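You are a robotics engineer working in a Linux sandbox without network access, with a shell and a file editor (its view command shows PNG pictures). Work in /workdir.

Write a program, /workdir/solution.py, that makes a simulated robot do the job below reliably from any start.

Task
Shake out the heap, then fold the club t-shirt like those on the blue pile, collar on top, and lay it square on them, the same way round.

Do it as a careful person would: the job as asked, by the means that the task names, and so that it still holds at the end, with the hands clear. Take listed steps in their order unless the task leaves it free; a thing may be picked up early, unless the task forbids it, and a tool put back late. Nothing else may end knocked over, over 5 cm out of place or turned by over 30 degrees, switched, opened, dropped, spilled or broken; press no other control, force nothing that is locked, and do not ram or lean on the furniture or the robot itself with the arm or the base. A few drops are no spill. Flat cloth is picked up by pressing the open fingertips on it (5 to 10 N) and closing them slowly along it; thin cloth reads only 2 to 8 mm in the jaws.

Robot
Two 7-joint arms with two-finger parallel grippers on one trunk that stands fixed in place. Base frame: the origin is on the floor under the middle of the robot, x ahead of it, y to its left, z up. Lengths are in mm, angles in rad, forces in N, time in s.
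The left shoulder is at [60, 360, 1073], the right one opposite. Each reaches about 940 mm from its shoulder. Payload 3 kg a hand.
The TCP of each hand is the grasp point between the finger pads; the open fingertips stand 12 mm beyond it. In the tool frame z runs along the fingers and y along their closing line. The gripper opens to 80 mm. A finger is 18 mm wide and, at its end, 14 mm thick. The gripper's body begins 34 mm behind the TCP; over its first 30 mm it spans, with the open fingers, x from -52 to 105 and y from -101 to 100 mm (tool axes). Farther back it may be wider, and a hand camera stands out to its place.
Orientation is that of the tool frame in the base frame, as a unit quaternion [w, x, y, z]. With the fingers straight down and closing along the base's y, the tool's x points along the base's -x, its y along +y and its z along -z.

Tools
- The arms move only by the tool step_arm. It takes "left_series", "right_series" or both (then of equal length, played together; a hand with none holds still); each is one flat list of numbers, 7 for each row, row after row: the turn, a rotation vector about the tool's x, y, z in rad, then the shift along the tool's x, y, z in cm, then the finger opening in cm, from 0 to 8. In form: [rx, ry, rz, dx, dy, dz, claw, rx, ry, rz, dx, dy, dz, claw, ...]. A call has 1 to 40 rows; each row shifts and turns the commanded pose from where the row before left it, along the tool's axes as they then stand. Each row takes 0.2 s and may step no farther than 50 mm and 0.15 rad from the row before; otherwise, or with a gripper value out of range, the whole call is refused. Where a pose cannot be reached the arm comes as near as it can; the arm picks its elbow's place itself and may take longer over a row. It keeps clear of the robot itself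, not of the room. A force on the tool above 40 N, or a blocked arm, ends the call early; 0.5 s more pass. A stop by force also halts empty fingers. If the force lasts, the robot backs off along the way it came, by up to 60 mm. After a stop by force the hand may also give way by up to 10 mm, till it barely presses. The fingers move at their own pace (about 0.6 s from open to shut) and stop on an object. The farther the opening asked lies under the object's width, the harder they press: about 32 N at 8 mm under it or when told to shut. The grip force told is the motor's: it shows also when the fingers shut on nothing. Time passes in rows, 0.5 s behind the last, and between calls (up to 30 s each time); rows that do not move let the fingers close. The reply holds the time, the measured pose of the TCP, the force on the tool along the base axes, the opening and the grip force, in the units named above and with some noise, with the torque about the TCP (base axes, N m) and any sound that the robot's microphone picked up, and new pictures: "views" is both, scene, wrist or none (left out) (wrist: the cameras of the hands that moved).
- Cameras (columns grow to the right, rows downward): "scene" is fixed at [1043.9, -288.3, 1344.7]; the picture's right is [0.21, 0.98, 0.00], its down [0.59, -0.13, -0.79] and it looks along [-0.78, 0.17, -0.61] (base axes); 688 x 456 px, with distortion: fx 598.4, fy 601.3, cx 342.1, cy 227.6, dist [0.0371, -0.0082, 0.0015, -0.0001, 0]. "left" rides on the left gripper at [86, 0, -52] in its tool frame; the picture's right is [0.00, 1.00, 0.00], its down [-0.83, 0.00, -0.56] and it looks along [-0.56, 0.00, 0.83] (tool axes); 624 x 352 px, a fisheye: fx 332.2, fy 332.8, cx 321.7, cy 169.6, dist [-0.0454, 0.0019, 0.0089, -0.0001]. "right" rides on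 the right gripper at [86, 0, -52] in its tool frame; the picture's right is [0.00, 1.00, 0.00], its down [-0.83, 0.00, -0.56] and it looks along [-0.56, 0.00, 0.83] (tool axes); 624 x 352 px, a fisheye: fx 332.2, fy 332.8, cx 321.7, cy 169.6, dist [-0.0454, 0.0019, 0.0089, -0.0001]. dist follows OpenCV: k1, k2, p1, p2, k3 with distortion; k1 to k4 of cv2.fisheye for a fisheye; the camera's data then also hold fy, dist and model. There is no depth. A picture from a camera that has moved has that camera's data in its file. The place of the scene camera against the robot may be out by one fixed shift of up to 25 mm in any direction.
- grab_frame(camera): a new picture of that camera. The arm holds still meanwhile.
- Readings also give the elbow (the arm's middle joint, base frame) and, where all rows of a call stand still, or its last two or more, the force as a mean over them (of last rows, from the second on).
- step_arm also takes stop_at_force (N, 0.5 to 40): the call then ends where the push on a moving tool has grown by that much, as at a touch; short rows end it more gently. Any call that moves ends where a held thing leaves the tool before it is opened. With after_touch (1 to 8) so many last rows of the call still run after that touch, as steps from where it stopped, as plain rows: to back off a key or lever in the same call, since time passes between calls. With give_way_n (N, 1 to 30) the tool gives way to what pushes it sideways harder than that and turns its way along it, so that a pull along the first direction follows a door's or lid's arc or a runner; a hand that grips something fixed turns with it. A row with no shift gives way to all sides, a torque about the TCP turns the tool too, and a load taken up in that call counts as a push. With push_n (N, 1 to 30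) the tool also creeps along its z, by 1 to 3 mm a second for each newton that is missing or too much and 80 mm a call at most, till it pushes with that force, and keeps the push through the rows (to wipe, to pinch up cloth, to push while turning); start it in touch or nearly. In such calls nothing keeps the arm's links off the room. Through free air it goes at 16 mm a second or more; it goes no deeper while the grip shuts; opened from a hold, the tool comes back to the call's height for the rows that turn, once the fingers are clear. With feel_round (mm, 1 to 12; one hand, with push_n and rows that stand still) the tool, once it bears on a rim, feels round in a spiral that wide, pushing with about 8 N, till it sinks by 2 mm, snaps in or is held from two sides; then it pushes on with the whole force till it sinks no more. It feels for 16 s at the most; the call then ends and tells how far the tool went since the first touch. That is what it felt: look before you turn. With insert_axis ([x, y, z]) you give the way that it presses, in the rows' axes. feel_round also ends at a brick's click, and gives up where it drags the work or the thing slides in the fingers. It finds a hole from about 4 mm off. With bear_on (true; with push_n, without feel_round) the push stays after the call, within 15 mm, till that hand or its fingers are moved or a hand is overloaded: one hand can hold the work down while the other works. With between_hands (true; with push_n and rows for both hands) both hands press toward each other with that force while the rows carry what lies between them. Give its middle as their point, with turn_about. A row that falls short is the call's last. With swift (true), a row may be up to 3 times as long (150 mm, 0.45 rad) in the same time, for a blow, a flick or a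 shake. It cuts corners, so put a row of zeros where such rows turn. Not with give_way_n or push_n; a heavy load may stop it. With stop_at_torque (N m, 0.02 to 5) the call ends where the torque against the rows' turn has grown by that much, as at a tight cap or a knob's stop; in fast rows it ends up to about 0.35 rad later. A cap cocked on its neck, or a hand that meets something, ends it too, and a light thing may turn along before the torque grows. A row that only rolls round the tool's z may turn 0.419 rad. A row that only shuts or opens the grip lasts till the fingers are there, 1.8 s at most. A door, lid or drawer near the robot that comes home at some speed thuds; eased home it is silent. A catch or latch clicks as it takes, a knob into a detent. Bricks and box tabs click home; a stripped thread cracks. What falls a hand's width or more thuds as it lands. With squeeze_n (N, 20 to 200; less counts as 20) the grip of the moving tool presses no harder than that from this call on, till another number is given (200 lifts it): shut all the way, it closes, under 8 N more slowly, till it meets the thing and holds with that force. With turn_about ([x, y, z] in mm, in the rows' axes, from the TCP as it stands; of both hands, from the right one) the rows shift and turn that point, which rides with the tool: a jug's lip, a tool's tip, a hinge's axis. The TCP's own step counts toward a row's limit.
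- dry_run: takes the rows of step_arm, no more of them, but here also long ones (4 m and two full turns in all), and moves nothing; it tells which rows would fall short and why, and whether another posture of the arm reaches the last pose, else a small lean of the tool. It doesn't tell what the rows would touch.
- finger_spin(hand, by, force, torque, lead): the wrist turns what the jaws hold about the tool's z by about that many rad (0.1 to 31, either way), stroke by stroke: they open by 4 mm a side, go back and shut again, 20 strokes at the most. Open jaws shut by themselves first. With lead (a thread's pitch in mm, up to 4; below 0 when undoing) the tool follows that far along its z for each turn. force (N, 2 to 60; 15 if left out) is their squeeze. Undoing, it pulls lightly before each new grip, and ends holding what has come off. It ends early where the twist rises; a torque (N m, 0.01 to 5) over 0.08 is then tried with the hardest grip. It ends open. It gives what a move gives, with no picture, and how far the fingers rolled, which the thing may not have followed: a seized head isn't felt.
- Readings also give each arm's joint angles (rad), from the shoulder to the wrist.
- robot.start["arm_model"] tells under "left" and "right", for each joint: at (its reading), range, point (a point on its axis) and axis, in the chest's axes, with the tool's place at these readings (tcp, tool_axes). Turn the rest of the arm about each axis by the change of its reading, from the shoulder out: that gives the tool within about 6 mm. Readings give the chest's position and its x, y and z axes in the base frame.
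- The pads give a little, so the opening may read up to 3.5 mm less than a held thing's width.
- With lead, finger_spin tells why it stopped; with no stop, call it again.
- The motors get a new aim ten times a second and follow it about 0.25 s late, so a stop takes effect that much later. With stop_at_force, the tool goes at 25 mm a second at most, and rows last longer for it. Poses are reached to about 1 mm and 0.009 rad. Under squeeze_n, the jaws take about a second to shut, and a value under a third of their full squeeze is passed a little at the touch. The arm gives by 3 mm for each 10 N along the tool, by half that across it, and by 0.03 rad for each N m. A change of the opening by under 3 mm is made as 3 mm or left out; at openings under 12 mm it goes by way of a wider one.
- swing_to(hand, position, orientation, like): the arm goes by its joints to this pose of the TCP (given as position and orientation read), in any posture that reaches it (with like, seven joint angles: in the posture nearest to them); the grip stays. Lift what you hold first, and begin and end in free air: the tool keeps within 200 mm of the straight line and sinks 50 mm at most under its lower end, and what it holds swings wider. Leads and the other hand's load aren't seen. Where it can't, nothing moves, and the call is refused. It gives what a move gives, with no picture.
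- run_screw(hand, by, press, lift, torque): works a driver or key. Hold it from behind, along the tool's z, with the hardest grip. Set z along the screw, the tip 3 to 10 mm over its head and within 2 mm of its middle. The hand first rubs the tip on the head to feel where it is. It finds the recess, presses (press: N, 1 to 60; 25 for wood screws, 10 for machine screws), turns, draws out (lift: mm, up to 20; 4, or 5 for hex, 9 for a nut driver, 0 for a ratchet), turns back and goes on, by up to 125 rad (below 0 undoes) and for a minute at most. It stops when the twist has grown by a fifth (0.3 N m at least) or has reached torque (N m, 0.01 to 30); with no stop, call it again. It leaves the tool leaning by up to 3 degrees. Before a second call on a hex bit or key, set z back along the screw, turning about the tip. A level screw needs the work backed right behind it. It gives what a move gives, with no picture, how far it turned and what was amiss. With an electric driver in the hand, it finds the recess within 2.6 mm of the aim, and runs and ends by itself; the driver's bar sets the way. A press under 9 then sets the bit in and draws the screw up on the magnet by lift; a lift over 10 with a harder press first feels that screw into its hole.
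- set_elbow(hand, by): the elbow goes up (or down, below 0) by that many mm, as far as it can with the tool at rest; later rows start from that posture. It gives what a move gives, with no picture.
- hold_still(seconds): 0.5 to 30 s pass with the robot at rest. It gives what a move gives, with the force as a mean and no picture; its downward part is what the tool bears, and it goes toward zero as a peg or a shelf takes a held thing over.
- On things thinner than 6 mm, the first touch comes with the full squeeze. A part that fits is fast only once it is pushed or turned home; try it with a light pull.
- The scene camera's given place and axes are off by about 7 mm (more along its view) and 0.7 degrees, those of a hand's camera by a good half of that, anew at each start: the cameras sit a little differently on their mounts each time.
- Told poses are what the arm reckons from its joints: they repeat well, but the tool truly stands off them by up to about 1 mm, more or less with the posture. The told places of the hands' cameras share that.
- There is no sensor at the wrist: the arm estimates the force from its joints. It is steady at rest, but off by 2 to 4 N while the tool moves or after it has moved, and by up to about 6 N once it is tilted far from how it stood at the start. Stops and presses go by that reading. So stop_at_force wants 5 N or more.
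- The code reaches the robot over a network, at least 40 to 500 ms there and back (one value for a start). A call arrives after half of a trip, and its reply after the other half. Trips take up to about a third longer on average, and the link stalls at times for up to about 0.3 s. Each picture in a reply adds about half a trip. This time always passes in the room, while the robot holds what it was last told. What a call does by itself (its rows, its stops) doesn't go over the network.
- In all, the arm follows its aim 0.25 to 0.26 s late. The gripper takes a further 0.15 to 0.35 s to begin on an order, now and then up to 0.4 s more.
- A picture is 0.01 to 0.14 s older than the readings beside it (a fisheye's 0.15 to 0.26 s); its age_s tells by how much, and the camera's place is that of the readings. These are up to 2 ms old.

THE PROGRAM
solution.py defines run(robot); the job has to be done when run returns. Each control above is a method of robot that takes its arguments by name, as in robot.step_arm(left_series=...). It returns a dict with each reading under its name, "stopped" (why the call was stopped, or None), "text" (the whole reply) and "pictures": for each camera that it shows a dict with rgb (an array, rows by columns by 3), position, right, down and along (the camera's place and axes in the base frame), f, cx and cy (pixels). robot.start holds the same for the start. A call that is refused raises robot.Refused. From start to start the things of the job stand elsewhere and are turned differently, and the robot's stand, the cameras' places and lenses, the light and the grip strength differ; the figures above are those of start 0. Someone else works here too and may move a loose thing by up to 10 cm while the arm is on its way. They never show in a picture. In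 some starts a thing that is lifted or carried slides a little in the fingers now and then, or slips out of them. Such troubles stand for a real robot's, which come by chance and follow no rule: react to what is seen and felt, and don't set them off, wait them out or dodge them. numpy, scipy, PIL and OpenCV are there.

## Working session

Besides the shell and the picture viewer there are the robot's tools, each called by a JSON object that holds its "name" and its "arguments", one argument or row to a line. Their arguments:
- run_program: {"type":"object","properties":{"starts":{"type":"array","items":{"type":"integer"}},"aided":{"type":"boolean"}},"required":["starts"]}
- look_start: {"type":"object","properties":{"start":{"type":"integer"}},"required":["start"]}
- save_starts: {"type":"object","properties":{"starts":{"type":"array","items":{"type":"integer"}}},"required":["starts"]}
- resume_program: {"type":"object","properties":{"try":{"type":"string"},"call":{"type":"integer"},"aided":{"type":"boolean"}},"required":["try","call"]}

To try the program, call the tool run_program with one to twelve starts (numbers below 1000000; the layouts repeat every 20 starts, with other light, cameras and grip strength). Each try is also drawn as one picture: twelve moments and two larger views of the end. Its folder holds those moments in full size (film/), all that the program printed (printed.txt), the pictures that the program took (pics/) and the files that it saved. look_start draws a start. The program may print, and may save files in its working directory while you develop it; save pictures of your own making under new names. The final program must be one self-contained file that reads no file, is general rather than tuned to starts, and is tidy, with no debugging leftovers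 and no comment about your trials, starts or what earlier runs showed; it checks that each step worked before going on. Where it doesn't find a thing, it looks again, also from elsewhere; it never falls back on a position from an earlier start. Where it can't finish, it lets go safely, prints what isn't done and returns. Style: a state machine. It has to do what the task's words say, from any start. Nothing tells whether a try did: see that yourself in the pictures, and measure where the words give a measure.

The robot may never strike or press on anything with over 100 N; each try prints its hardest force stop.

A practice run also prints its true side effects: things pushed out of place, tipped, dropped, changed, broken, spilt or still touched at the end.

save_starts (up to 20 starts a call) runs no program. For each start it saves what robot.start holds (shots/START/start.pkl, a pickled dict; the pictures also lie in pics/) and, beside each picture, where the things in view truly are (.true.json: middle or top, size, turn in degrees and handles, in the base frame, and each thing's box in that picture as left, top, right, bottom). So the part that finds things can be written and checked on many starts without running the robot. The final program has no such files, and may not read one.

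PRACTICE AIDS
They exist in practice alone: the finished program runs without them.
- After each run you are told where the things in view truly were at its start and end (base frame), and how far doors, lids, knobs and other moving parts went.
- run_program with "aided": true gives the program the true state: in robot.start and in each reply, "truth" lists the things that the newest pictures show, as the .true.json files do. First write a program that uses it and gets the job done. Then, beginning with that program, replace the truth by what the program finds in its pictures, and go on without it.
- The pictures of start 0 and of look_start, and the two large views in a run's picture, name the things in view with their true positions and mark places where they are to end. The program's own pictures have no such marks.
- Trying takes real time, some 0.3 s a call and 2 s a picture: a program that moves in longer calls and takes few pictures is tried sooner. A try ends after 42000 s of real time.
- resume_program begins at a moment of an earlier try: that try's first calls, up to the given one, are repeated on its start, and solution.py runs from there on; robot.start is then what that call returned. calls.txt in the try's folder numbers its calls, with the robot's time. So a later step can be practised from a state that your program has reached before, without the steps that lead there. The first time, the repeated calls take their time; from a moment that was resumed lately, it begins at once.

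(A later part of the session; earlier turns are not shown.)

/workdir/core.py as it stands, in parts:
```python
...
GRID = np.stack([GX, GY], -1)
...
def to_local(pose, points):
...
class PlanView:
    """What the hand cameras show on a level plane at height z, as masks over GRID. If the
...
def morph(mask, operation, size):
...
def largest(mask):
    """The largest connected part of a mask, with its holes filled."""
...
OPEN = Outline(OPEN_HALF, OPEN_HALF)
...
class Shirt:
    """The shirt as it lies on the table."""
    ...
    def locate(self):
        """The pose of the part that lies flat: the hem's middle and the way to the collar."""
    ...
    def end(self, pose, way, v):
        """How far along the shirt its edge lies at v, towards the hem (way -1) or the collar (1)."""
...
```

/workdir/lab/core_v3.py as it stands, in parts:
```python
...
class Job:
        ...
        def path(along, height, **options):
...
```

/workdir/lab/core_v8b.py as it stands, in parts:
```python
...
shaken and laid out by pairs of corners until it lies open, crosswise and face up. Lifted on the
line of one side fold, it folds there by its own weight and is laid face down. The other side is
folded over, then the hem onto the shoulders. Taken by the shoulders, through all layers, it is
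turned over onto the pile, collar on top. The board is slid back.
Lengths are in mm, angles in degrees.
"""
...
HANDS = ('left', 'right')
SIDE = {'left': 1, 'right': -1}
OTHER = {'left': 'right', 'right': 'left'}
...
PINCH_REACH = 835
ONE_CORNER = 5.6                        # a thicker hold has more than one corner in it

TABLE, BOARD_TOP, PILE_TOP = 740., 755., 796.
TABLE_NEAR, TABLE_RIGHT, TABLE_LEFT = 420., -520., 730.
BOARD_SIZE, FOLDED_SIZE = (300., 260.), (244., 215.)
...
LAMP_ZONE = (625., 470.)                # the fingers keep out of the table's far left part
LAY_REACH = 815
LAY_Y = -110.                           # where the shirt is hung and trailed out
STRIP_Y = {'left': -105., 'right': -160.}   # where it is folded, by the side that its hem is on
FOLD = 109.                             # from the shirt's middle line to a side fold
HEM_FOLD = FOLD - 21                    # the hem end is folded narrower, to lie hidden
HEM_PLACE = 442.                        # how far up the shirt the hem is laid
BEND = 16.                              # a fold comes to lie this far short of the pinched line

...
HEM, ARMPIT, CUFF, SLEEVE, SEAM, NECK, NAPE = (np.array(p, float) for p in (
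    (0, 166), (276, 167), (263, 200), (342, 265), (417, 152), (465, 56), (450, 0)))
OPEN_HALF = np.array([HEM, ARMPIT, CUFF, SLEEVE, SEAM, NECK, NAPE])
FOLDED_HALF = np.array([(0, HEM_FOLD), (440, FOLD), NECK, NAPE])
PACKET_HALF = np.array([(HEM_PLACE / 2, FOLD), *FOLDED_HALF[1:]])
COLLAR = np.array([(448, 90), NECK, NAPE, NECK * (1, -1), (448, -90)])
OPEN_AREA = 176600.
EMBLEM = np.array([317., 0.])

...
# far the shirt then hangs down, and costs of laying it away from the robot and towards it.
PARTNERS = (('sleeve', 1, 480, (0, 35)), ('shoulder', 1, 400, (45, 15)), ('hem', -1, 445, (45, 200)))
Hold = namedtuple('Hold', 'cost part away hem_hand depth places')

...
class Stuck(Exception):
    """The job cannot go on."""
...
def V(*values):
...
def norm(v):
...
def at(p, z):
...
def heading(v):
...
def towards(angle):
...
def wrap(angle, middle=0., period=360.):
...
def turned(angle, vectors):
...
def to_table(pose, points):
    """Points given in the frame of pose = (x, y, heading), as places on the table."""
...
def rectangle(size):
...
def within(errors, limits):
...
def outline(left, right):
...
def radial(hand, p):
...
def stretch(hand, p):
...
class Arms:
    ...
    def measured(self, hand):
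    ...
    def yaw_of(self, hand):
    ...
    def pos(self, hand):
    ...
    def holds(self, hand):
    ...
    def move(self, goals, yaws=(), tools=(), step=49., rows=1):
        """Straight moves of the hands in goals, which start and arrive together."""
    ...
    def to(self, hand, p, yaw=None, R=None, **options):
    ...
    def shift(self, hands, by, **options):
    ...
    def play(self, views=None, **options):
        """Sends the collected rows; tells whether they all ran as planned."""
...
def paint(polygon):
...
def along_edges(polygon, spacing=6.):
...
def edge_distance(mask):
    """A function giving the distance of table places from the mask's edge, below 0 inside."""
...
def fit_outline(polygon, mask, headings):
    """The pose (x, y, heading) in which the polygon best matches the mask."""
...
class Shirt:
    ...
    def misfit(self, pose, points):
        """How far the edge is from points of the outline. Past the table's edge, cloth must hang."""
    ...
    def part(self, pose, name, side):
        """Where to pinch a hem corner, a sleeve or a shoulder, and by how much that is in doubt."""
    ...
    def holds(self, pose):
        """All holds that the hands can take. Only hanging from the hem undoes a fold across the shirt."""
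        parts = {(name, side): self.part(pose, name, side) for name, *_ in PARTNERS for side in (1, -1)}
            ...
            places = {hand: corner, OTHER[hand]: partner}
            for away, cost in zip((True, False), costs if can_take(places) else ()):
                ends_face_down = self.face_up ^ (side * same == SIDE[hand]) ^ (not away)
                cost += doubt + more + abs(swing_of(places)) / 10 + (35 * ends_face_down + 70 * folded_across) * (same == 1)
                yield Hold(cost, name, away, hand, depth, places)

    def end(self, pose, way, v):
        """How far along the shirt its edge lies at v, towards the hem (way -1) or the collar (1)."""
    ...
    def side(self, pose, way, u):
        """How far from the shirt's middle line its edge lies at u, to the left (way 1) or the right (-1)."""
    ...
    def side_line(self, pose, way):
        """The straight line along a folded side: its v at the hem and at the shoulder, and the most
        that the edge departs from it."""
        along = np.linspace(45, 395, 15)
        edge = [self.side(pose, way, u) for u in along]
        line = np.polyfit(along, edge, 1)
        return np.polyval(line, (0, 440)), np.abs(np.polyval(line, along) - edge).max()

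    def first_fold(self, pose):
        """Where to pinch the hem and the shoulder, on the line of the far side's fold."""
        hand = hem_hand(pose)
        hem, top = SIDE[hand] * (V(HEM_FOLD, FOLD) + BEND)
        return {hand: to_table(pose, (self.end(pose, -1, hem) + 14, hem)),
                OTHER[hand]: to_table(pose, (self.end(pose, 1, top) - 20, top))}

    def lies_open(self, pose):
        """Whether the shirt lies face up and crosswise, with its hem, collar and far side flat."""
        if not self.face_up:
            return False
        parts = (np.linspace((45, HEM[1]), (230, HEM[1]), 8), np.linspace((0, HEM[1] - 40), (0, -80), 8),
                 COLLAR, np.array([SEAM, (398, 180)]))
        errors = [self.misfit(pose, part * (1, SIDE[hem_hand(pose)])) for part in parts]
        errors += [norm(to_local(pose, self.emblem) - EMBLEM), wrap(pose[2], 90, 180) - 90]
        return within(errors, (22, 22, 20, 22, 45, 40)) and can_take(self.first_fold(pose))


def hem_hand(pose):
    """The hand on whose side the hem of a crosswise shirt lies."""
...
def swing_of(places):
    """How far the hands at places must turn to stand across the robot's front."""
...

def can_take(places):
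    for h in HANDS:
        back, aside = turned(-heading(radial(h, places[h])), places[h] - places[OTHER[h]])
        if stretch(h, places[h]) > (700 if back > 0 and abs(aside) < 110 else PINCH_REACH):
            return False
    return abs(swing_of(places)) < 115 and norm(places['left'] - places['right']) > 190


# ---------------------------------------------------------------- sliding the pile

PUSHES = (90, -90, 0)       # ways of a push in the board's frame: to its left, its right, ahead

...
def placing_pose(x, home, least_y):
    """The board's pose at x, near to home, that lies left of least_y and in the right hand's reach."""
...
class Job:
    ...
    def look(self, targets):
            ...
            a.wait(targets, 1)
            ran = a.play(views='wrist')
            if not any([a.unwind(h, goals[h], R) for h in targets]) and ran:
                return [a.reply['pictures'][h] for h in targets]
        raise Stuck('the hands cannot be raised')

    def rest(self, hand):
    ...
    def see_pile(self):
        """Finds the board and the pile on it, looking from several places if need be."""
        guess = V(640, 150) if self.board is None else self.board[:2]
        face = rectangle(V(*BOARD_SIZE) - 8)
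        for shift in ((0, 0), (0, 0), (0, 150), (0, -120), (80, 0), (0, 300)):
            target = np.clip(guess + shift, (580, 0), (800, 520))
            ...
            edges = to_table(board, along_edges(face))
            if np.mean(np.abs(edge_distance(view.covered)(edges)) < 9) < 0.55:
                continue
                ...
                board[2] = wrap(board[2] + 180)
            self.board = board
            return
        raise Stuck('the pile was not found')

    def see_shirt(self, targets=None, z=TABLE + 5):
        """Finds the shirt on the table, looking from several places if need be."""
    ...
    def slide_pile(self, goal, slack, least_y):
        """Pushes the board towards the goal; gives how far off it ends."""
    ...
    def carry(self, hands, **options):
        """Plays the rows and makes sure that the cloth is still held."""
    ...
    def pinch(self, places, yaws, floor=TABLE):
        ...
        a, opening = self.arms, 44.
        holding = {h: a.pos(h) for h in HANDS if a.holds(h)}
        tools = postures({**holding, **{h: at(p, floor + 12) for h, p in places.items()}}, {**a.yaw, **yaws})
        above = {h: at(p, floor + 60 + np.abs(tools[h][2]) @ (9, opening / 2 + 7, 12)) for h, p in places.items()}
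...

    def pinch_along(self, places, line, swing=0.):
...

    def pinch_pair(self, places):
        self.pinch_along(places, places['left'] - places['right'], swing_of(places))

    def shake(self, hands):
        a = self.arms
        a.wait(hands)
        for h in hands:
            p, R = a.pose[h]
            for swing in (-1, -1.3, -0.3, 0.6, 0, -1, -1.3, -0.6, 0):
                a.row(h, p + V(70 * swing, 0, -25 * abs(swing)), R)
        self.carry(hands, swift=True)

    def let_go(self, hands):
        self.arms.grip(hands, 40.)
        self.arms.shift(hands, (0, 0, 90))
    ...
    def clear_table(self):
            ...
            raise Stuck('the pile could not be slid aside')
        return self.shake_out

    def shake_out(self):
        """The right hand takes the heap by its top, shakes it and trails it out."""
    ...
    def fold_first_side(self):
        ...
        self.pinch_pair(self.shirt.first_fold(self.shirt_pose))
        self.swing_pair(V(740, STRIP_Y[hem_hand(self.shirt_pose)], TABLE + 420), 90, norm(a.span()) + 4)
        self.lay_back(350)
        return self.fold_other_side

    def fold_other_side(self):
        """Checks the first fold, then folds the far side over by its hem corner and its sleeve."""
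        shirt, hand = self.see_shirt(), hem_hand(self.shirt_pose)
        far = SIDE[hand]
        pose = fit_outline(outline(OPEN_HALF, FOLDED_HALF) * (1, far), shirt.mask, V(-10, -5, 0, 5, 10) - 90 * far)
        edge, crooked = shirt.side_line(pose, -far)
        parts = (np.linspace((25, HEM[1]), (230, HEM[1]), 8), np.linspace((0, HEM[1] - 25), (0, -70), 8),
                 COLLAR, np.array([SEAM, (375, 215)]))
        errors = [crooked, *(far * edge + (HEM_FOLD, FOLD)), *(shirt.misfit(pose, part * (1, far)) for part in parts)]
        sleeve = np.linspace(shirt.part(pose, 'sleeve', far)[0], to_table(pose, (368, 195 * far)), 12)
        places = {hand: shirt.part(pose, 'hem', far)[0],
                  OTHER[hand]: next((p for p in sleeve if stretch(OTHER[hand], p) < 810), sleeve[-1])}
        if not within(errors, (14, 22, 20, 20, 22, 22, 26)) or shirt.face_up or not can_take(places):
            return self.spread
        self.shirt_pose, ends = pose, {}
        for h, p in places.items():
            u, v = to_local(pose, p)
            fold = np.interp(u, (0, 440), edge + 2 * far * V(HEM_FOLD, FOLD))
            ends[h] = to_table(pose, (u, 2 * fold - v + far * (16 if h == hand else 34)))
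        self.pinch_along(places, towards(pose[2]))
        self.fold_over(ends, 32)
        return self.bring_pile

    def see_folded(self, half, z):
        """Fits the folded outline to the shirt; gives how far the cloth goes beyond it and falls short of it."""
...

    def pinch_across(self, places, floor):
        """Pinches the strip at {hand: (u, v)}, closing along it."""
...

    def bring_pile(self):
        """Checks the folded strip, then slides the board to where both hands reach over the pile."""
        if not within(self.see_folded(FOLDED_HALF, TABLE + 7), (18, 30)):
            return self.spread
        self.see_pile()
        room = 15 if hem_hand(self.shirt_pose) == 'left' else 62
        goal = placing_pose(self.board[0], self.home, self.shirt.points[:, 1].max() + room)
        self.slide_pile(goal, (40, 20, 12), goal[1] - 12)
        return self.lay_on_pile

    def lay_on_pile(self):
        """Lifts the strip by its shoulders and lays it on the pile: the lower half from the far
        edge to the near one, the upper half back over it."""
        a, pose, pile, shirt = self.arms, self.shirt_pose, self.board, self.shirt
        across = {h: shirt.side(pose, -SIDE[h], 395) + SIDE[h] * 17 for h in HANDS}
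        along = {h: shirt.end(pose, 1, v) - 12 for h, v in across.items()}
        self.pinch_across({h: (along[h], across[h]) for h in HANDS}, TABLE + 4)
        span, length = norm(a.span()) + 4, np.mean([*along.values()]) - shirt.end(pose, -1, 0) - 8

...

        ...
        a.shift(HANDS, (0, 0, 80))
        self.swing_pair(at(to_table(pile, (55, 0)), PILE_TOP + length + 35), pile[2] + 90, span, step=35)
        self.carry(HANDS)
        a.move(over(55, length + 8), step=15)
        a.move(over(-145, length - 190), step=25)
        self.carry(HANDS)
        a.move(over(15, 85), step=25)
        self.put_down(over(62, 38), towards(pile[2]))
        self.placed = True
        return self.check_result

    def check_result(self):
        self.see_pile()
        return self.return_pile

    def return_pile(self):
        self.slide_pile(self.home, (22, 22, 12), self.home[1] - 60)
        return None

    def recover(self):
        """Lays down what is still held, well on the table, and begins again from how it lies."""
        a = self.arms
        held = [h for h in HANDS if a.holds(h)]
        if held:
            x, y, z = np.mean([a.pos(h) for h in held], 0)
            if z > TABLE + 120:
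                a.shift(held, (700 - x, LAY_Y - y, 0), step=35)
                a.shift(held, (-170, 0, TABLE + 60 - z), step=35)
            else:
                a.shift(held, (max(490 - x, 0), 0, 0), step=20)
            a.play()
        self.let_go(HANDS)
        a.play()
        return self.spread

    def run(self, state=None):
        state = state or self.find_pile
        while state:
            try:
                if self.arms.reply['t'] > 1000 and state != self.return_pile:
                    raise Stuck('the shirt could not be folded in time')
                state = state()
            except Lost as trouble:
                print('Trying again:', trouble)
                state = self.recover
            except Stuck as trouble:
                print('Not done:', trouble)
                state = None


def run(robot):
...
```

```bash
cd /workdir; python3 - <<'EOF'
import json,glob
for s in range(20):
    f=sorted(glob.glob(f'shots/{s}/pics/*scene*.true.json'))[0]; T=json.load(open(f)); T=T if isinstance(T,list) else T.get('things',T)
    print(s,[(t['name'][:6],t.get('size')) for t in T if 'shirt' in t['name']])
EOF
grep -h "own" runs/011_start1/printed.txt runs/011_start4/printed.txt runs/010*/printed.txt | python3 -c "
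import sys,json,numpy as np
for l in sys.stdin:
    p=l.split()
    try: P=np.array(json.loads(p[1]),float)[:,:2]; s=float(p[2])
    except Exception: continue
    if s>.75: print(s,'hem',round(np.linalg.norm(P[0]-P[1])),'len',round(np.linalg.norm((P[0]+P[1])/2-P[4])),'sides',round(np.linalg.norm(P[0]-P[4])),round(np.linalg.norm(P[1]-P[4])))
"
```

```text
0 [('club t', None), ('folded', [215.0, 244.0, 21.0]), ('folded', [215.0, 244.0, 21.0]), ('shirt ', [260.0, 300.0, 15.0])]
1 [('club t', None), ('folded', [215.0, 244.0, 21.0]), ('folded', [215.0, 244.0, 21.0]), ('shirt ', [260.0, 300.0, 15.0])]
2 [('club t', None), ('folded', [215.0, 244.0, 21.0]), ('folded', [215.0, 244.0, 21.0]), ('shirt ', [260.0, 300.0, 15.0])]
3 [('club t', None), ('folded', [215.0, 244.0, 21.0]), ('folded', [215.0, 244.0, 21.0]), ('shirt ', [260.0, 300.0, 15.0])]
4 [('club t', None), ('folded', [215.0, 244.0, 21.0]), ('folded', [215.0, 244.0, 21.0]), ('shirt ', [260.0, 300.0, 15.0])]
5 [('club t', None), ('folded', [215.0, 244.0, 21.0]), ('folded', [215.0, 244.0, 21.0]), ('shirt ', [260.0, 300.0, 15.0])]
6 [('club t', None), ('folded', [215.0, 244.0, 21.0]), ('folded', [215.0, 244.0, 21.0]), ('shirt ', [260.0, 300.0, 15.0])]
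7 [('club t', None), ('folded', [215.0, 244.0, 21.0]), ('folded', [215.0, 244.0, 21.0]), ('shirt ', [260.0, 300.0, 15.0])]
8 [('club t', None), ('folded', [215.0, 244.0, 21.0])]
9 [('club t', None), ('folded', [215.0, 244.0, 21.0]), ('folded', [215.0, 244.0, 21.0]), ('shirt ', [260.0, 300.0, 15.0])]
10 [('club t', None), ('folded', [215.0, 244.0, 21.0]), ('folded', [215.0, 244.0, 21.0]), ('shirt ', [260.0, 300.0, 15.0])]
11 [('club t', None), ('folded', [215.0, 244.0, 21.0]), ('folded', [215.0, 244.0, 21.0]), ('shirt ', [260.0, 300.0, 15.0])]
12 [('club t', None), ('folded', [215.0, 244.0, 21.0]), ('folded', [215.0, 244.0, 21.0]), ('shirt ', [260.0, 300.0, 15.0])]
13 [('club t', None), ('folded', [215.0, 244.0, 21.0]), ('folded', [215.0, 244.0, 21.0]), ('shirt ', [260.0, 300.0, 15.0])]
14 [('club t', None), ('folded', [215.0, 244.0, 21.0]), ('folded', [215.0, 244.0, 21.0]), ('shirt ', [260.0, 300.0, 15.0])]
15 [('club t', None), ('folded', [215.0, 244.0, 21.0]), ('folded', [215.0, 244.0, 21.0]), ('shirt ', [260.0, 300.0, 15.0])]
16 [('club t', None), ('folded', [215.0, 244.0, 21.0]), ('folded', [215.0, 244.0, 21.0]), ('shirt ', [260.0, 300.0, 15.0])]
17 [('club t', None), ('folded', [215.0, 244.0, 21.0]), ('folded', [215.0, 244.0, 21.0]), ('shirt ', [260.0, 300.0, 15.0])]
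18 [('club t', None), ('folded', [215.0, 244.0, 21.0]), ('folded', [215.0, 244.0, 21.0]), ('shirt ', [260.0, 300.0, 15.0])]
19 [('club t', None), ('folded', [215.0, 244.0, 21.0]), ('folded', [215.0, 244.0, 21.0]), ('shirt ', [260.0, 300.0, 15.0])]
0.87 hem 275 len 441 sides 462 462
0.87 hem 328 len 439 sides 478 459
0.81 hem 314 len 471 sides 500 494
0.91 hem 324 len 476 sides 505 501
0.77 hem 201 len 477 sides 506 469
0.79 hem 220 len 479 sides 512 471
0.93 hem 336 len 472 sides 507 495
0.89 hem 313 len 475 sides 509 490
0.77 hem 353 len 399 sides 436 436
0.95 hem 326 len 447 sides 480 472
0.77 hem 283 len 354 sides 392 370
0.77 hem 281 len 460 sides 489 472
0.77 hem 328 len 326 sides 377 353
0.79 hem 332 len 339 sides 388 367
0.78 hem 343 len 335 sides 386 366
0.78 hem 334 len 328 sides 378 358
0.76 hem 310 len 335 sides 388 349
```

```bash
cd /workdir; cat > lab/pat.py <<'EOF'
import sys; sys.path[:0]=['/workdir','/workdir/tools']
import core as m, numpy as np, cv2, geo
def shirt(run,n,z=745):
    C=[geo.load(f'{run}/pics/{n:03d}_{h}.png') for h in ('left','right')]
    v=m.PlanView(C,z); mask=m.largest(v.blue&(m.GY<250)); return m.Shirt(mask,v)
if __name__=='__main__':
    S=2; im=np.full((620*S,640*S,3),255,np.uint8)
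    px=lambda p: np.int32(np.c_[320-p[:,1],560-p[:,0]]*S)
    for u in range(0,520,20): cv2.line(im,(0,(560-u)*S),(640*S,(560-u)*S),(225,)*3 if u%100 else (160,)*3); cv2.putText(im,str(u),(0,(560-u)*S),0,.4,0)
    for v in range(-300,301,20): cv2.line(im,((320-v)*S,0),((320-v)*S,620*S),(225,)*3 if v%100 else (160,)*3); cv2.putText(im,str(v),((320-v)*S-10,12),0,.35,0)
    for n,col in ((85,(255,0,0)),(112,(0,160,0)),(119,(0,0,255)),(69,(200,0,200)),(77,(0,160,200)),(89,(120,120,0))):
        s=shirt('runs/011_start1',n); pose=s.locate()
        P=m.to_local(pose,m.GRID[s.mask&~m.morph(s.mask,cv2.MORPH_ERODE,3)])
        hem=np.median([s.end(pose,-1,v) for v in (-90,-60,0,60,90)]); P[:,0]-=hem
        print(n,pose.round(),'hem',hem.round(),'nape',round(s.end(pose,1,0)-hem),'emblem',s.face_up and (m.to_local(pose,s.emblem)-(hem,0)).round())
        for p in px(P): cv2.circle(im,tuple(p.tolist()),1,col,-1)
    cv2.polylines(im,[px(m.OPEN.polygon)],True,(0,0,0),1); cv2.imwrite('view/a.png',im)
EOF
python3 lab/pat.py
```

```text
85 [ 596. -311.   89.] hem -11.0 nape 464 emblem [316.   2.]
112 [ 584. -300.   86.] hem -19.0 nape 470 emblem [318.   1.]
119 [ 707. -265.   92.] hem -13.0 nape 466 emblem [319.  -8.]
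69 [ 653. -277.   90.] hem 1.0 nape 442 emblem False
77 [ 705. -259.   85.] hem -2.0 nape 457 emblem [306.  23.]
89 [ 542. -351.   87.] hem -9.0 nape 468 emblem False
```

View /workdir/view/a.png

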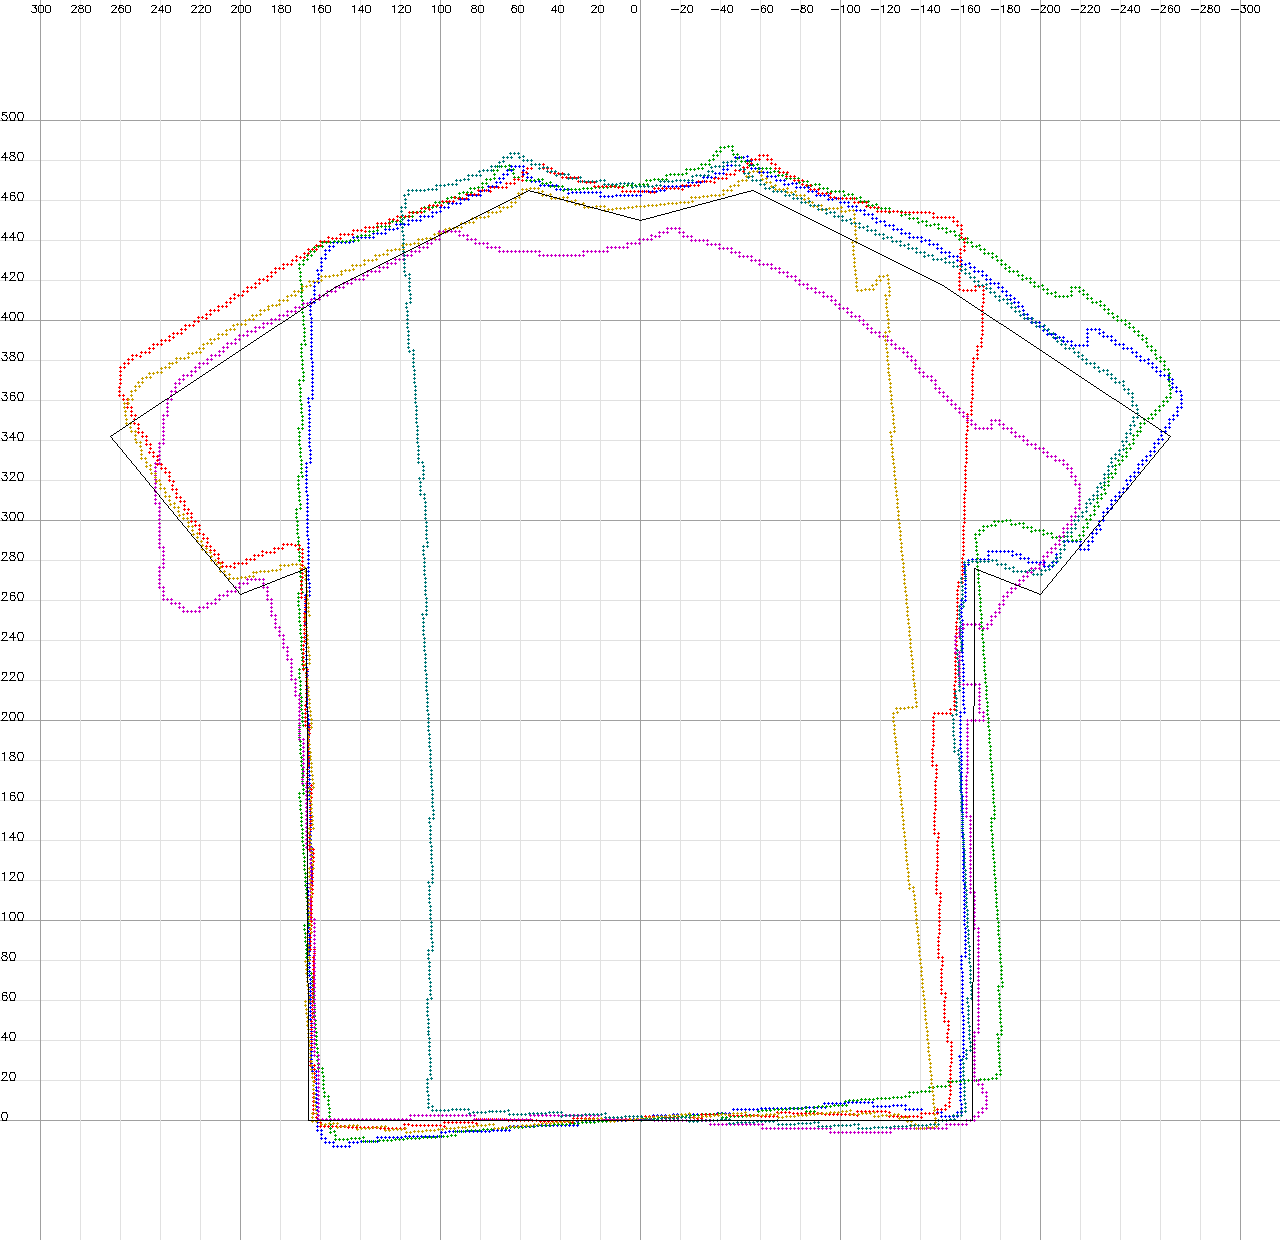

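```bash
cd /workdir; cat tools/ed.py; grep -n "417\|465\|PATTERN\|pattern" sim/*.py lab/e3.py | head; cat tools/two.sh; cat sim/run.py | head -50; grep -n "def swing_to" -A22 sim/fake.py
```

```text
def edit(path,*pairs):
    s=open(path).read()
    for a,b in zip(pairs[::2],pairs[1::2]):
        assert s.count(a)==1,(s.count(a),a[:80])
        s=s.replace(a,b)
    open(path,'w').write(s)
def swap(path,name,new,indent='    '):
    """replace the def called name"""
    import re
    s=open(path).read(); m=re.search(rf'^{indent}def {name}\(.*?(?=^{indent}def |^{indent}# ----|^\S|\Z)' if indent else rf'^def {name}\(.*?\n(?=\n\n\S|\Z)',s,re.S|re.M); assert m,name
    tail=len(m.group(0))-len(m.group(0).rstrip('\n'))
    open(path,'w').write(s[:m.start()]+(new.strip('\n')+'\n'*tail if new else '')+s[m.end():])
sim/cloth.py:5:# half pattern (x across, y from the hem up), mm
sim/cloth.py:6:PAT=dict(hem=(166,0),pit=(167,276),cuff=(200,263),tip=(265,342),sh=(152,417),neck=(56,465),fd=55,bd=15)
sim/cloth.py:7:def pattern(h,P=PAT):
sim/cloth.py:173:        s.UV,s.PAN,s.T,s.TP=UV,PAN,T,TP=pattern(h,pat); s.pat=pat; s.dt=dt; s.ee=ee; s.thick=thick; nv=len(UV); A=s.A=Arena(); ed={}
#!/bin/bash
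# two.sh prog s1 seed1 s2 seed2
cd /workdir; (python3 sim/run.py $1 $2 $3 > f1.txt 2>&1 & python3 sim/run.py $1 $4 $5 > f2.txt 2>&1; wait)
python3 -c "
import cv2,numpy as np
cv2.imwrite('view/a.png',np.concatenate([cv2.imread('fruns/$2_$3/film.png'),cv2.imread('fruns/$4_$5/film.png')]))"
import sys,time,importlib.util; sys.path.insert(0,'/workdir/sim')
from fake import *
def load(path):
    sp=importlib.util.spec_from_file_location('sol',path); m=importlib.util.module_from_spec(sp); sp.loader.exec_module(m); return m
CL=dict(h=16.,c=12.,seam=.7,comp=.15,mu=.4)
if __name__=='__main__':
    st=int(sys.argv[2]); seed=int(sys.argv[3]) if len(sys.argv)>3 else st; out=f'/workdir/fruns/{st}_{seed}'; os.system(f'rm -rf {out}')
    CL['c']=(10.,12.,14.)[seed%3]; CL['h']=17.; r=Fake(st,seed,out,**CL); r.heap(seed); t=time.time()
    try: load(sys.argv[1]).run(r)
    finally: print('real',round(time.time()-t),r.score()); r.save_film(out+'/film.png'); pickle.dump((r.snap,r.film),open(out+'/snap.pkl','wb'))
159:    def swing_to(s,hand,position,orientation,like):
160-        a=s.H[hand]; w,x,y,z=orientation; R=Rot.from_quat([x,y,z,w]).as_matrix(); p=np.array(position); a.q,e,_=ARMS[hand].ik(like,p,R,80); print('   swing_to',hand,np.round(a.q,2),e); a.cmd=a.aim=(p,R); s.wait(3); return s.reply([])
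161-    def dry_run(s,**kw):
162-        P=s.plan(dict(kw,dry=True)); return {'text':str({h:[k for k,r in enumerate(v) if r[4]>3] for h,v in P.items()})}
163-    def grab_frame(s,camera): s.wait(s.lat/2); return s.reply([camera])
164-    def hold_still(s,seconds): s.wait(seconds+s.lat/2); return s.reply([])
165-    def reply(s,cams):
166-        r={'stopped':None,'text':'','t':round(s.t,1),'pictures':{}}; s.calls+=s.t>0
167-        for h,a in s.H.items():
168-            q=Rot.from_matrix(a.R).as_quat(); r.update({h+'_position':np.round(a.p+s.rng.normal(0,.3,3),1).tolist(),h+'_orientation':np.round(q[[3,0,1,2]],3).tolist(),h+'_contact_force':np.round(a.F+s.rng.normal(0,1.5,3),1).tolist(),h+'_finger_gap':round(a.gap,1),h+'_grip_force':30. if a.gcmd<a.gap-1 or a.gcmd==0 else 0.,h+'_joint angles':np.round(a.q,3).tolist()})
169-        for k in cams:
170-            cam=dict(s.d['pictures'][k]); true=dict(cam)
171-            if k!='scene':
172-                a=s.H[k]
173-                for D,p,R in((cam,a.p+a.R@CAM_P,a.R@CAM_R),(true,a.p+a.R@(CAM_P+a.ce[0]),a.R@CAM_R@a.ce[1])): D.update(position=p,right=R[:,0],down=R[:,1],along=R[:,2])
174-            cam['rgb']=s.render(true,k); r['pictures'][k]=cam
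175-            if s.out: cv2.imwrite(f'{s.out}/{s.calls:03d}_{k}.png',cam['rgb'][...,::-1]); json.dump({a:(b.tolist() if isinstance(b,np.ndarray) else b) for a,b in cam.items() if a!='rgb'},open(f'{s.out}/{s.calls:03d}_{k}.json','w'))
176-        X=s.c.X; K=s.c.key; f=lambda v:np.round(v).tolist()
177-        r['truth']=[{'name':'club t-shirt','centre':f(X.mean(0)),'top_z':f(X[:,2].max()),'own_corners':[f(X[K[k]]) for k in('hem-','hem+','tip+','tip-')],'neck':f((X[K['neck+']]+X[K['neck-']])/2)},{'name':'shirt board','centre':f(np.r_[s.board[:2],747]),'yaw':float(np.degrees(s.board[2])-90)}]
178-        s.snap.append(X.astype(np.float32))
179-        if s.t>0: s.wait(s.lat/2*(1+len(cams)))
180-        return r
181-    def render(s,cam,name,size=None):
```

```bash
cd /workdir; cat > lab/mk9.py <<'EOF'
import sys; sys.path.insert(0,'/workdir/tools')
from ed import *
import shutil; shutil.copy('lab/core_v8b.py','core.py')
P='core.py'
edit(P,
'''line of one side fold, it folds there by its own weight and is laid face down. The other side is
folded over, then the hem onto the shoulders. Taken by the shoulders, through all layers, it is
turned over onto the pile, collar on top. The board is slid back.
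''','''line of one side fold, it folds there by its own weight and is laid face down. The other side is
folded over. The strip is lifted by its shoulders and laid on the pile in two halves, collar on
top. The board is slid back.
''',
"ONE_CORNER = 5.6 ","ELBOW_TURN = 0.3                        # third joint, in rad: elbows a little inward, off the shelves\nONE_CORNER = 5.6 ",
"STRIP_Y = {'left': -105., 'right': -160.}   # where it is folded, by the side that its hem is on\n","STRIP_Y = -160.                         # where it is folded\n",
"HEM_PLACE = 442.                        # how far up the shirt the hem is laid\n","",
"(0, 166), (276, 167), (263, 200), (342, 265), (417, 152), (465, 56), (450, 0)))\n","(0, 166), (285, 167), (277, 206), (364, 263), (437, 152), (482, 56), (467, 0)))\nCREST = 460.                            # how far up the shirt a side fold ends\n",
"FOLDED_HALF = np.array([(0, HEM_FOLD), (440, FOLD), NECK, NAPE])\nPACKET_HALF = np.array([(HEM_PLACE / 2, FOLD), *FOLDED_HALF[1:]])\n","FOLDED_HALF = np.array([(0, HEM_FOLD), (CREST, FOLD), NECK, NAPE])\n",
"COLLAR = np.array([(448, 90), NECK, NAPE, NECK * (1, -1), (448, -90)])\nOPEN_AREA = 176600.\nEMBLEM = np.array([317., 0.])","COLLAR = np.array([(465, 90), NECK, NAPE, NECK * (1, -1), (465, -90)])\nOPEN_AREA = 184000.\nEMBLEM = np.array([319., 0.])",
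"('shoulder', 1, 400, (45, 15))","('shoulder', 1, 400, (55, 10))",
"('hem', -1, 445, (45, 200))","('hem', -1, 460, (45, 200))",
# holds
'''                cost += doubt + more + abs(swing_of(places)) / 10 + (35 * ends_face_down + 70 * folded_across) * (same == 1)
''','''                cost += doubt + more + abs(swing_of(places)) / 10
                if same == 1:
                    cost += 70 * folded_across + (85 if hand == 'left' else 35 * ends_face_down)
''',
'''        """All holds that the hands can take. Only hanging from the hem undoes a fold across the shirt."""''',
'''        """All holds that the hands can take, with their cost on the way to a shirt that lies face up,
        hem to the right. Only hanging from the hem undoes a fold across the shirt."""''',
"along = np.linspace(45, 395, 15)","along = np.linspace(45, 410, 15)",
"np.polyval(line, (0, 440))","np.polyval(line, (0, CREST))",
)
swap(P,'first_fold','''
    def first_fold(self, pose):
        """Where to pinch the hem and the shoulder, on the line of the far side's fold."""
        hem, top = -HEM_FOLD - BEND, -FOLD - BEND
        return {'right': to_table(pose, (self.end(pose, -1, hem) + 14, hem)),
                'left': to_table(pose, (self.end(pose, 1, top) - 20, top))}
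''')
swap(P,'lies_open','''
    def lies_open(self, pose):
        """Whether the shirt lies face up, hem to the right, with its hem, collar and far side flat."""
        if not self.face_up:
            return False
        parts = (np.linspace((45, -HEM[1]), (235, -HEM[1]), 8), np.linspace((0, 40 - HEM[1]), (0, 80), 8),
                 COLLAR, np.array([SEAM, (418, 180)]) * (1, -1))
        errors = [self.misfit(pose, part) for part in parts]
        errors += [norm(to_local(pose, self.emblem) - EMBLEM), wrap(pose[2] - 90)]
        return within(errors, (22, 24, 20, 22, 45, 40)) and can_take(self.first_fold(pose))
''')
swap(P,'hem_hand','',indent='')
swap(P,'can_take','''
def can_take(places):
    return (all(stretch(h, places[h]) < PINCH_REACH for h in HANDS) and abs(swing_of(places)) < 115
            and norm(places['left'] - places['right']) > 190)


def passes_over(hand, places):
    """Whether this hand's arm, stretched to its place, would lie over the other hand."""
    back, aside = turned(-heading(radial(hand, places[hand])), places[hand] - places[OTHER[hand]])
    return stretch(hand, places[hand]) > 700 and back > 0 and abs(aside) < 115
''',indent='')
swap(P,'unwind','''
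    def swing(self, hand, p, R, joints):
        x, y, z, w = Rotation.from_matrix(R).as_quat()
        try:
            self.reply = self.robot.swing_to(hand=hand, position=p.tolist(), orientation=[w, x, y, z], like=[*joints])
        except self.robot.Refused:
            return
        self.pose[hand] = self.measured(hand)
        self.yaw[hand] = self.yaw_of(hand)

    def unwind(self, hand, p, R):
        """Puts right the posture of an arm raised to p, for its elbow creeps sideways and its
        wrist may turn over. Tells whether the hand was at p before."""
        joints = V(*self.reply[hand + '_joint angles'])
        there, creep = norm(self.measured(hand)[0] - p) < 25, joints[2] - ELBOW_TURN
        if abs(joints[4]) > 1.8 or not there:
            azimuth = np.radians(-SIDE[hand] * heading(radial(hand, p)))
            self.swing(hand, p, R, (azimuth - ELBOW_TURN, 0., ELBOW_TURN, 1.7, 0., 1.65, azimuth))
        elif abs(creep) > 0.23:
            self.swing(hand, p, R, joints + creep * V(1, 0, -1, 0, 0, 0, 0))
        return there
''')
edit(P,
'''            ran = a.play(views='wrist')
            if not any([a.unwind(h, goals[h], R) for h in targets]) and ran:
                return [a.reply['pictures'][h] for h in targets]
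''','''            ran, pictures = a.play(views='wrist'), a.reply.get('pictures')
            if all([a.unwind(h, goals[h], R) for h in targets]) and ran:
                return [pictures[h] for h in targets]
''',
'''        """Finds the board and the pile on it, looking from several places if need be."""
        guess = V(640, 150) if self.board is None else self.board[:2]
        face = rectangle(V(*BOARD_SIZE) - 8)
''','''        """Finds the board and the pile on it, looking from several places if need be. With the
        shirt on it, the pile hides the board's far edge."""
        guess = V(640, 150) if self.board is None else self.board[:2]
        face = rectangle(V(*BOARD_SIZE) - 8) + self.placed * np.outer((1, 0, 0, 1), (16, 0))
''',
"(edges)) < 9) < 0.55:","(edges)) < (14 if self.placed else 9)) < 0.55:",
'''            self.board = board
            return
''','''            self.board = board
            return cameras
''')
swap(P,'pinch_pair','''
    def pinch_pair(self, places):
        """Pinches with both hands. A hand that is in the other arm's way goes first and steps aside."""
        line, swing = places['left'] - places['right'], swing_of(places)
        for far, near in OTHER.items():
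            if passes_over(far, places):
                self.pinch_along({near: places[near]}, line, swing)
                length = 0.93 * norm(line)
                aside = SIDE[far] * np.degrees(np.arcsin(min(150 / length, 0.7)))
                self.arms.to(near, at(places[far] - length * turned(aside, radial(far, places[far])), TABLE + 80))
                places = {far: places[far]}
                break
        self.pinch_along(places, line, swing)
''')
edit(P,
'''        holding = {h: a.pos(h) for h in HANDS if a.holds(h)}
''','''        holding = {h: a.pos(h) for h in HANDS if a.holds(h) and h not in places}
''',
"        return self.shake_out\n\n    def shake_out","        return self.spread if self.shirt else self.shake_out\n\n    def shake_out",
"self.swing_pair(V(740, STRIP_Y[hem_hand(self.shirt_pose)], TABLE + 420)","self.swing_pair(V(740, STRIP_Y, TABLE + 420)",
"LAY_REACH = 815","LAY_REACH = 805",
)
swap(P,'fold_other_side','''
    def fold_other_side(self):
        """Checks the first fold, then folds the far side over by its hem corner and its sleeve.
        Both are put down short by what a pinch gathers."""
        shirt = self.see_shirt()
        self.shirt_pose = pose = fit_outline(outline(FOLDED_HALF, OPEN_HALF), shirt.mask, range(80, 101, 5))
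        edge, crooked = shirt.side_line(pose, 1)
        parts = (np.linspace((25, -HEM[1]), (235, -HEM[1]), 8), np.linspace((0, 25 - HEM[1]), (0, 70), 8),
                 COLLAR, np.array([SEAM, (395, 215)]) * (1, -1))
        errors = [crooked, *(edge - (HEM_FOLD, FOLD)), *(shirt.misfit(pose, part) for part in parts)]
        sleeve = np.linspace(shirt.part(pose, 'sleeve', -1)[0], to_table(pose, (388, -195)), 12)
        places = {'right': shirt.part(pose, 'hem', -1)[0],
                  'left': next((p for p in sleeve if stretch('left', p) < 810), sleeve[-1])}
        if not within(errors, (14, 22, 20, 20, 22, 22, 26)) or shirt.face_up or not can_take(places):
            return self.spread
        ends = {}
        for h, short in (('right', 44), ('left', 52)):
            u, v = to_local(pose, places[h])
            fold = np.interp(u, (0, CREST), edge - 2 * V(HEM_FOLD, FOLD))
            ends[h] = to_table(pose, (u, 2 * fold - v - short))
        self.pinch_along(places, towards(pose[2]))
        self.fold_over(ends, 32)
        return self.bring_pile
''')
swap(P,'see_folded','')
swap(P,'pinch_across','')
swap(P,'bring_pile','''
    def bring_pile(self):
        """Checks the folded strip, then slides the board to where both hands reach over the pile."""
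        shirt, strip = self.see_shirt(z=TABLE + 7), outline(FOLDED_HALF, FOLDED_HALF)
        self.shirt_pose = pose = fit_outline(strip, shirt.mask, self.shirt_pose[2] + V(-8, 0, 8))
        beyond = edge_distance(paint(to_table(pose, strip)))(shirt.points).max()
        short = shirt.distance(to_table(pose, along_edges(strip))).max()
        if not within((beyond, short), (20, 28)):
            return self.spread
        self.see_pile()
        goal = placing_pose(self.board[0], self.home, shirt.points[:, 1].max() + 60)
        self.slide_pile(goal, (40, 20, 12), goal[1] - 12)
        return self.lay_on_pile
''')
edit(P,
"shirt.side(pose, -SIDE[h], 395)","shirt.side(pose, -SIDE[h], 415)",
"        self.pinch_across({h: (along[h], across[h]) for h in HANDS}, TABLE + 4)\n",
"        self.pinch({h: to_table(pose, (along[h], across[h])) for h in HANDS}, dict.fromkeys(HANDS, pose[2] - 90), TABLE + 4)\n",
'''        self.swing_pair(at(to_table(pile, (55, 0)), PILE_TOP + length + 35), pile[2] + 90, span, step=35)
        self.carry(HANDS)
        a.move(over(55, length + 8), step=15)
        a.move(over(-145, length - 190), step=25)
''','''        self.swing_pair(at(to_table(pile, (75, 0)), PILE_TOP + length + 35), pile[2] + 90, span, step=35)
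        self.placed = True
        self.carry(HANDS)
        a.move(over(75, length + 8), step=15)
        a.move(over(-140, length - 200), step=25)
''',
'''        self.put_down(over(62, 38), towards(pile[2]))
        self.placed = True
''','''        self.put_down(over(62, 38), towards(pile[2]))
''')
swap(P,'check_result','''
    def check_result(self):
        """Checks that the shirt lies on the pile with its emblem in place and nothing sticking out."""
        view = PlanView(self.see_pile(), PILE_TOP + 8)
        stack = Shirt(largest(view.blue), view)
        if not stack.face_up:
            return self.take_back
        sticks_out = np.abs(to_local(self.board, stack.points)).max(0) - V(*FOLDED_SIZE) / 2
        off = to_local(self.board, stack.emblem) - (EMBLEM[0] - NECK[0] + FOLDED_SIZE[0] / 2, 0)
        if not within((*np.maximum(sticks_out, 0), *off), (25, 25, 30, 30)):
            return self.take_back
        return self.return_pile

    def take_back(self):
        """Moves the shirt from the pile to the table, to be folded anew."""
        a, self.placed = self.arms, False
        self.rest('right')
        self.pinch({'left': to_table(self.board, (85, 0))}, {'left': 0}, PILE_TOP + 2)
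        a.shift(['left'], (0, 0, 520))
        a.to('left', (630, -200, TABLE + 560))
        a.to('left', (630, 40, TABLE + 90), step=40)
        self.carry(['left'])
        self.let_go(['left'])
        return self.clear_table
''')
swap(P,'return_pile','''
    def return_pile(self):
        if not within(self.slide_pile(self.home, (22, 22, 12), self.home[1] - 60), (35, 35, 25)):
            print('Not done: the pile is not back in its place')
        return None
''')
swap(P,'recover','''
    def lay_down(self):
        """Lays down what is still held, well on the table, and lets go."""
        a = self.arms
        held = [h for h in HANDS if a.holds(h)]
        if held:
            x, y, z = np.mean([a.pos(h) for h in held], 0)
            if self.placed:
                a.shift(held, (0, 0, max(PILE_TOP + 480 - z, 0)))
                z, self.placed = max(z, PILE_TOP + 480), False
            if z > TABLE + 120:
                a.shift(held, (700 - x, LAY_Y - y, 0), step=35)
                a.shift(held, (-170, 0, TABLE + 60 - z), step=35)
            else:
                a.shift(held, (max(490 - x, 0), 0, 0), step=20)
            a.play()
        self.let_go(HANDS)
        a.play()

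    def recover(self):
        """Begins again from how the shirt lies."""
        self.lay_down()
        return self.check_result if self.placed else self.clear_table

    def give_up(self):
        self.lay_down()
        return self.return_pile if self.home is not None else None
''')
swap(P,'run','''
    def run(self, state=None):
        state, stuck = state or self.find_pile, False
        while state:
            try:
                if self.arms.reply['t'] > TIME_LIMIT and not stuck and state != self.return_pile:
                    raise Stuck('the shirt could not be folded in time')
                state = state()
            except Lost as trouble:
                print('Trying again:', trouble)
                state = self.recover
            except Stuck as trouble:
                print('Not done:', trouble)
                state, stuck = None if stuck else self.give_up, True
''')
edit(P,"\nTABLE, BOARD_TOP","TIME_LIMIT = 1300                       # seconds\n\nTABLE, BOARD_TOP")
import re
s=open(P).read(); s=re.sub(r'\n{4,}','\n\n\n',s); open(P,'w').write(s)
EOF
python3 lab/mk9.py && python3 -m pyflakes core.py; diff <(cat lab/core_v8b.py) core.py | grep -c '^[<>]'; sed -i 's/PAT=dict(hem=(166,0),pit=(167,276),cuff=(200,263),tip=(265,342),sh=(152,417),neck=(56,465)/PAT=dict(hem=(166,0),pit=(167,285),cuff=(206,277),tip=(263,364),sh=(152,437),neck=(56,482)/' sim/cloth.py
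cat > lab/real_holds.py <<'EOF'
import sys; sys.path[:0]=['/workdir','/workdir/lab']
from pat import *
_w=m.within
def w(e,l): print('    check',np.round(e).astype(int),l); return _w(e,l)
m.within=w
for run,ns in (('runs/011_start1',(38,46,62,69,77,85,98,105,112,119)),('runs/011_start4',(33,42,60))):
    for n in ns:
        s=shirt(run,n); p=s.locate(); print(run[-6:],n,p.round(),s.face_up,round(s.share,2)); print('    open',s.lies_open(p))
        for h in sorted(s.holds(p),key=lambda h:h.cost)[:3]: print('     ',round(h.cost),h.part,'away' if h.away else 'back',h.hem_hand,{k:v.round().tolist() for k,v in h.places.items()},[k for k in m.HANDS if m.passes_over(k,h.places)])
EOF
python3 lab/real_holds.py
```

```text
242
start1 38 [ 630. -275.   55.] False 0.46
    open False
      126 hem away left {'left': [550.0, -197.0], 'right': [775.0, -358.0]} []
      126 hem away right {'right': [775.0, -358.0], 'left': [550.0, -197.0]} []
      208 sleeve away right {'right': [550.0, -197.0], 'left': [702.0, 117.0]} []
start1 46 [870. -53. 181.] True 0.85
    check [16 22  0  1 10 91] (22, 24, 20, 22, 45, 40)
    open False
      52 shoulder back right {'right': [842.0, -201.0], 'left': [466.0, -203.0]} ['right']
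      132 shoulder away right {'right': [842.0, -201.0], 'left': [466.0, -203.0]} ['right']
      137 sleeve away right {'right': [842.0, -201.0], 'left': [492.0, -245.0]} ['right']
start1 62 [ 921. -323.  131.] False 0.47
    open False
      39 sleeve away right {'right': [781.0, -395.0], 'left': [509.0, -202.0]} []
      77 shoulder back right {'right': [781.0, -395.0], 'left': [542.0, -98.0]} []
      87 shoulder away right {'right': [781.0, -395.0], 'left': [542.0, -98.0]} []
start1 69 [ 656. -281.   91.] False 0.84
    open False
      68 hem away left {'left': [507.0, -260.0], 'right': [806.0, -260.0]} ['right']
      68 hem away right {'right': [806.0, -260.0], 'left': [507.0, -260.0]} ['right']
      127 sleeve away right {'right': [507.0, -260.0], 'left': [442.0, 76.0]} []
start1 77 [ 706. -266.   85.] True 0.79
    check [37  8 12 53 23 -5] (22, 24, 20, 22, 45, 40)
    open False
      23 shoulder back right {'right': [559.0, -233.0], 'left': [602.0, 157.0]} []
      53 sleeve away right {'right': [559.0, -233.0], 'left': [504.0, 115.0]} []
      53 sleeve back right {'right': [559.0, -233.0], 'left': [504.0, 115.0]} []
start1 85 [ 599. -325.   90.] True 0.88
    check [7 9 3 2 0 0] (22, 24, 20, 22, 45, 40)
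    open True
      28 shoulder back right {'right': [451.0, -313.0], 'left': [463.0, 99.0]} []
      56 shoulder back right {'right': [741.0, -306.0], 'left': [742.0, 95.0]} []
      66 shoulder away right {'right': [741.0, -306.0], 'left': [742.0, 95.0]} []
start1 98 [618.  95. 271.] False 0.45
    open False
      205 shoulder back left {'left': [472.0, 76.0], 'right': [471.0, -339.0]} []
      250 shoulder away left {'left': [472.0, 76.0], 'right': [471.0, -339.0]} []
      278 sleeve away left {'left': [472.0, 76.0], 'right': [467.0, -354.0]} []
start1 105 [ 773. -277.   93.] True 0.78
    check [65 24  5 40 10  3] (22, 24, 20, 22, 45, 40)
    open False
      14 shoulder back right {'right': [623.0, -268.0], 'left': [611.0, 138.0]} []
      50 sleeve away right {'right': [623.0, -268.0], 'left': [518.0, 80.0]} []
      50 sleeve back right {'right': [623.0, -268.0], 'left': [518.0, 80.0]} []
start1 112 [ 604. -318.   91.] True 0.91
    check [5 3 2 6 4 1] (22, 24, 20, 22, 45, 40)
    open True
      40 shoulder back right {'right': [444.0, -301.0], 'left': [460.0, 108.0]} []
      56 shoulder back right {'right': [747.0, -294.0], 'left': [741.0, 104.0]} []
      66 shoulder away right {'right': [747.0, -294.0], 'left': [741.0, 104.0]} []
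start1 119 [ 709. -278.   93.] True 0.87
    check [18  2  7 14 11  3] (22, 24, 20, 22, 45, 40)
    open True
      17 shoulder back right {'right': [561.0, -269.0], 'left': [547.0, 138.0]} []
      58 sleeve away right {'right': [561.0, -269.0], 'left': [456.0, 83.0]} []
      58 sleeve back right {'right': [561.0, -269.0], 'left': [456.0, 83.0]} []
start4 33 [474. -81.   0.] False 0.74
    open False
      66 hem away left {'left': [491.0, 80.0], 'right': [495.0, -235.0]} []
      66 hem away right {'right': [495.0, -235.0], 'left': [491.0, 80.0]} []
      132 sleeve away right {'right': [491.0, 80.0], 'left': [808.0, 163.0]} []
start4 42 [885. -58. 180.] False 0.91
    open False
      79 shoulder back right {'right': [855.0, -207.0], 'left': [470.0, -198.0]} ['right']
      89 shoulder away right {'right': [855.0, -207.0], 'left': [470.0, -198.0]} ['right']
      91 sleeve away right {'right': [855.0, -207.0], 'left': [500.0, -259.0]} ['right']
start4 60 [669.  92. 269.] False 0.31
    open False
      223 shoulder back left {'left': [530.0, 145.0], 'right': [509.0, -322.0]} []
      268 shoulder away left {'left': [530.0, 145.0], 'right': [509.0, -322.0]} []
      292 sleeve away left {'left': [530.0, 145.0], 'right': [490.0, -309.0]} []
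python3.13: No module named pyflakes
```

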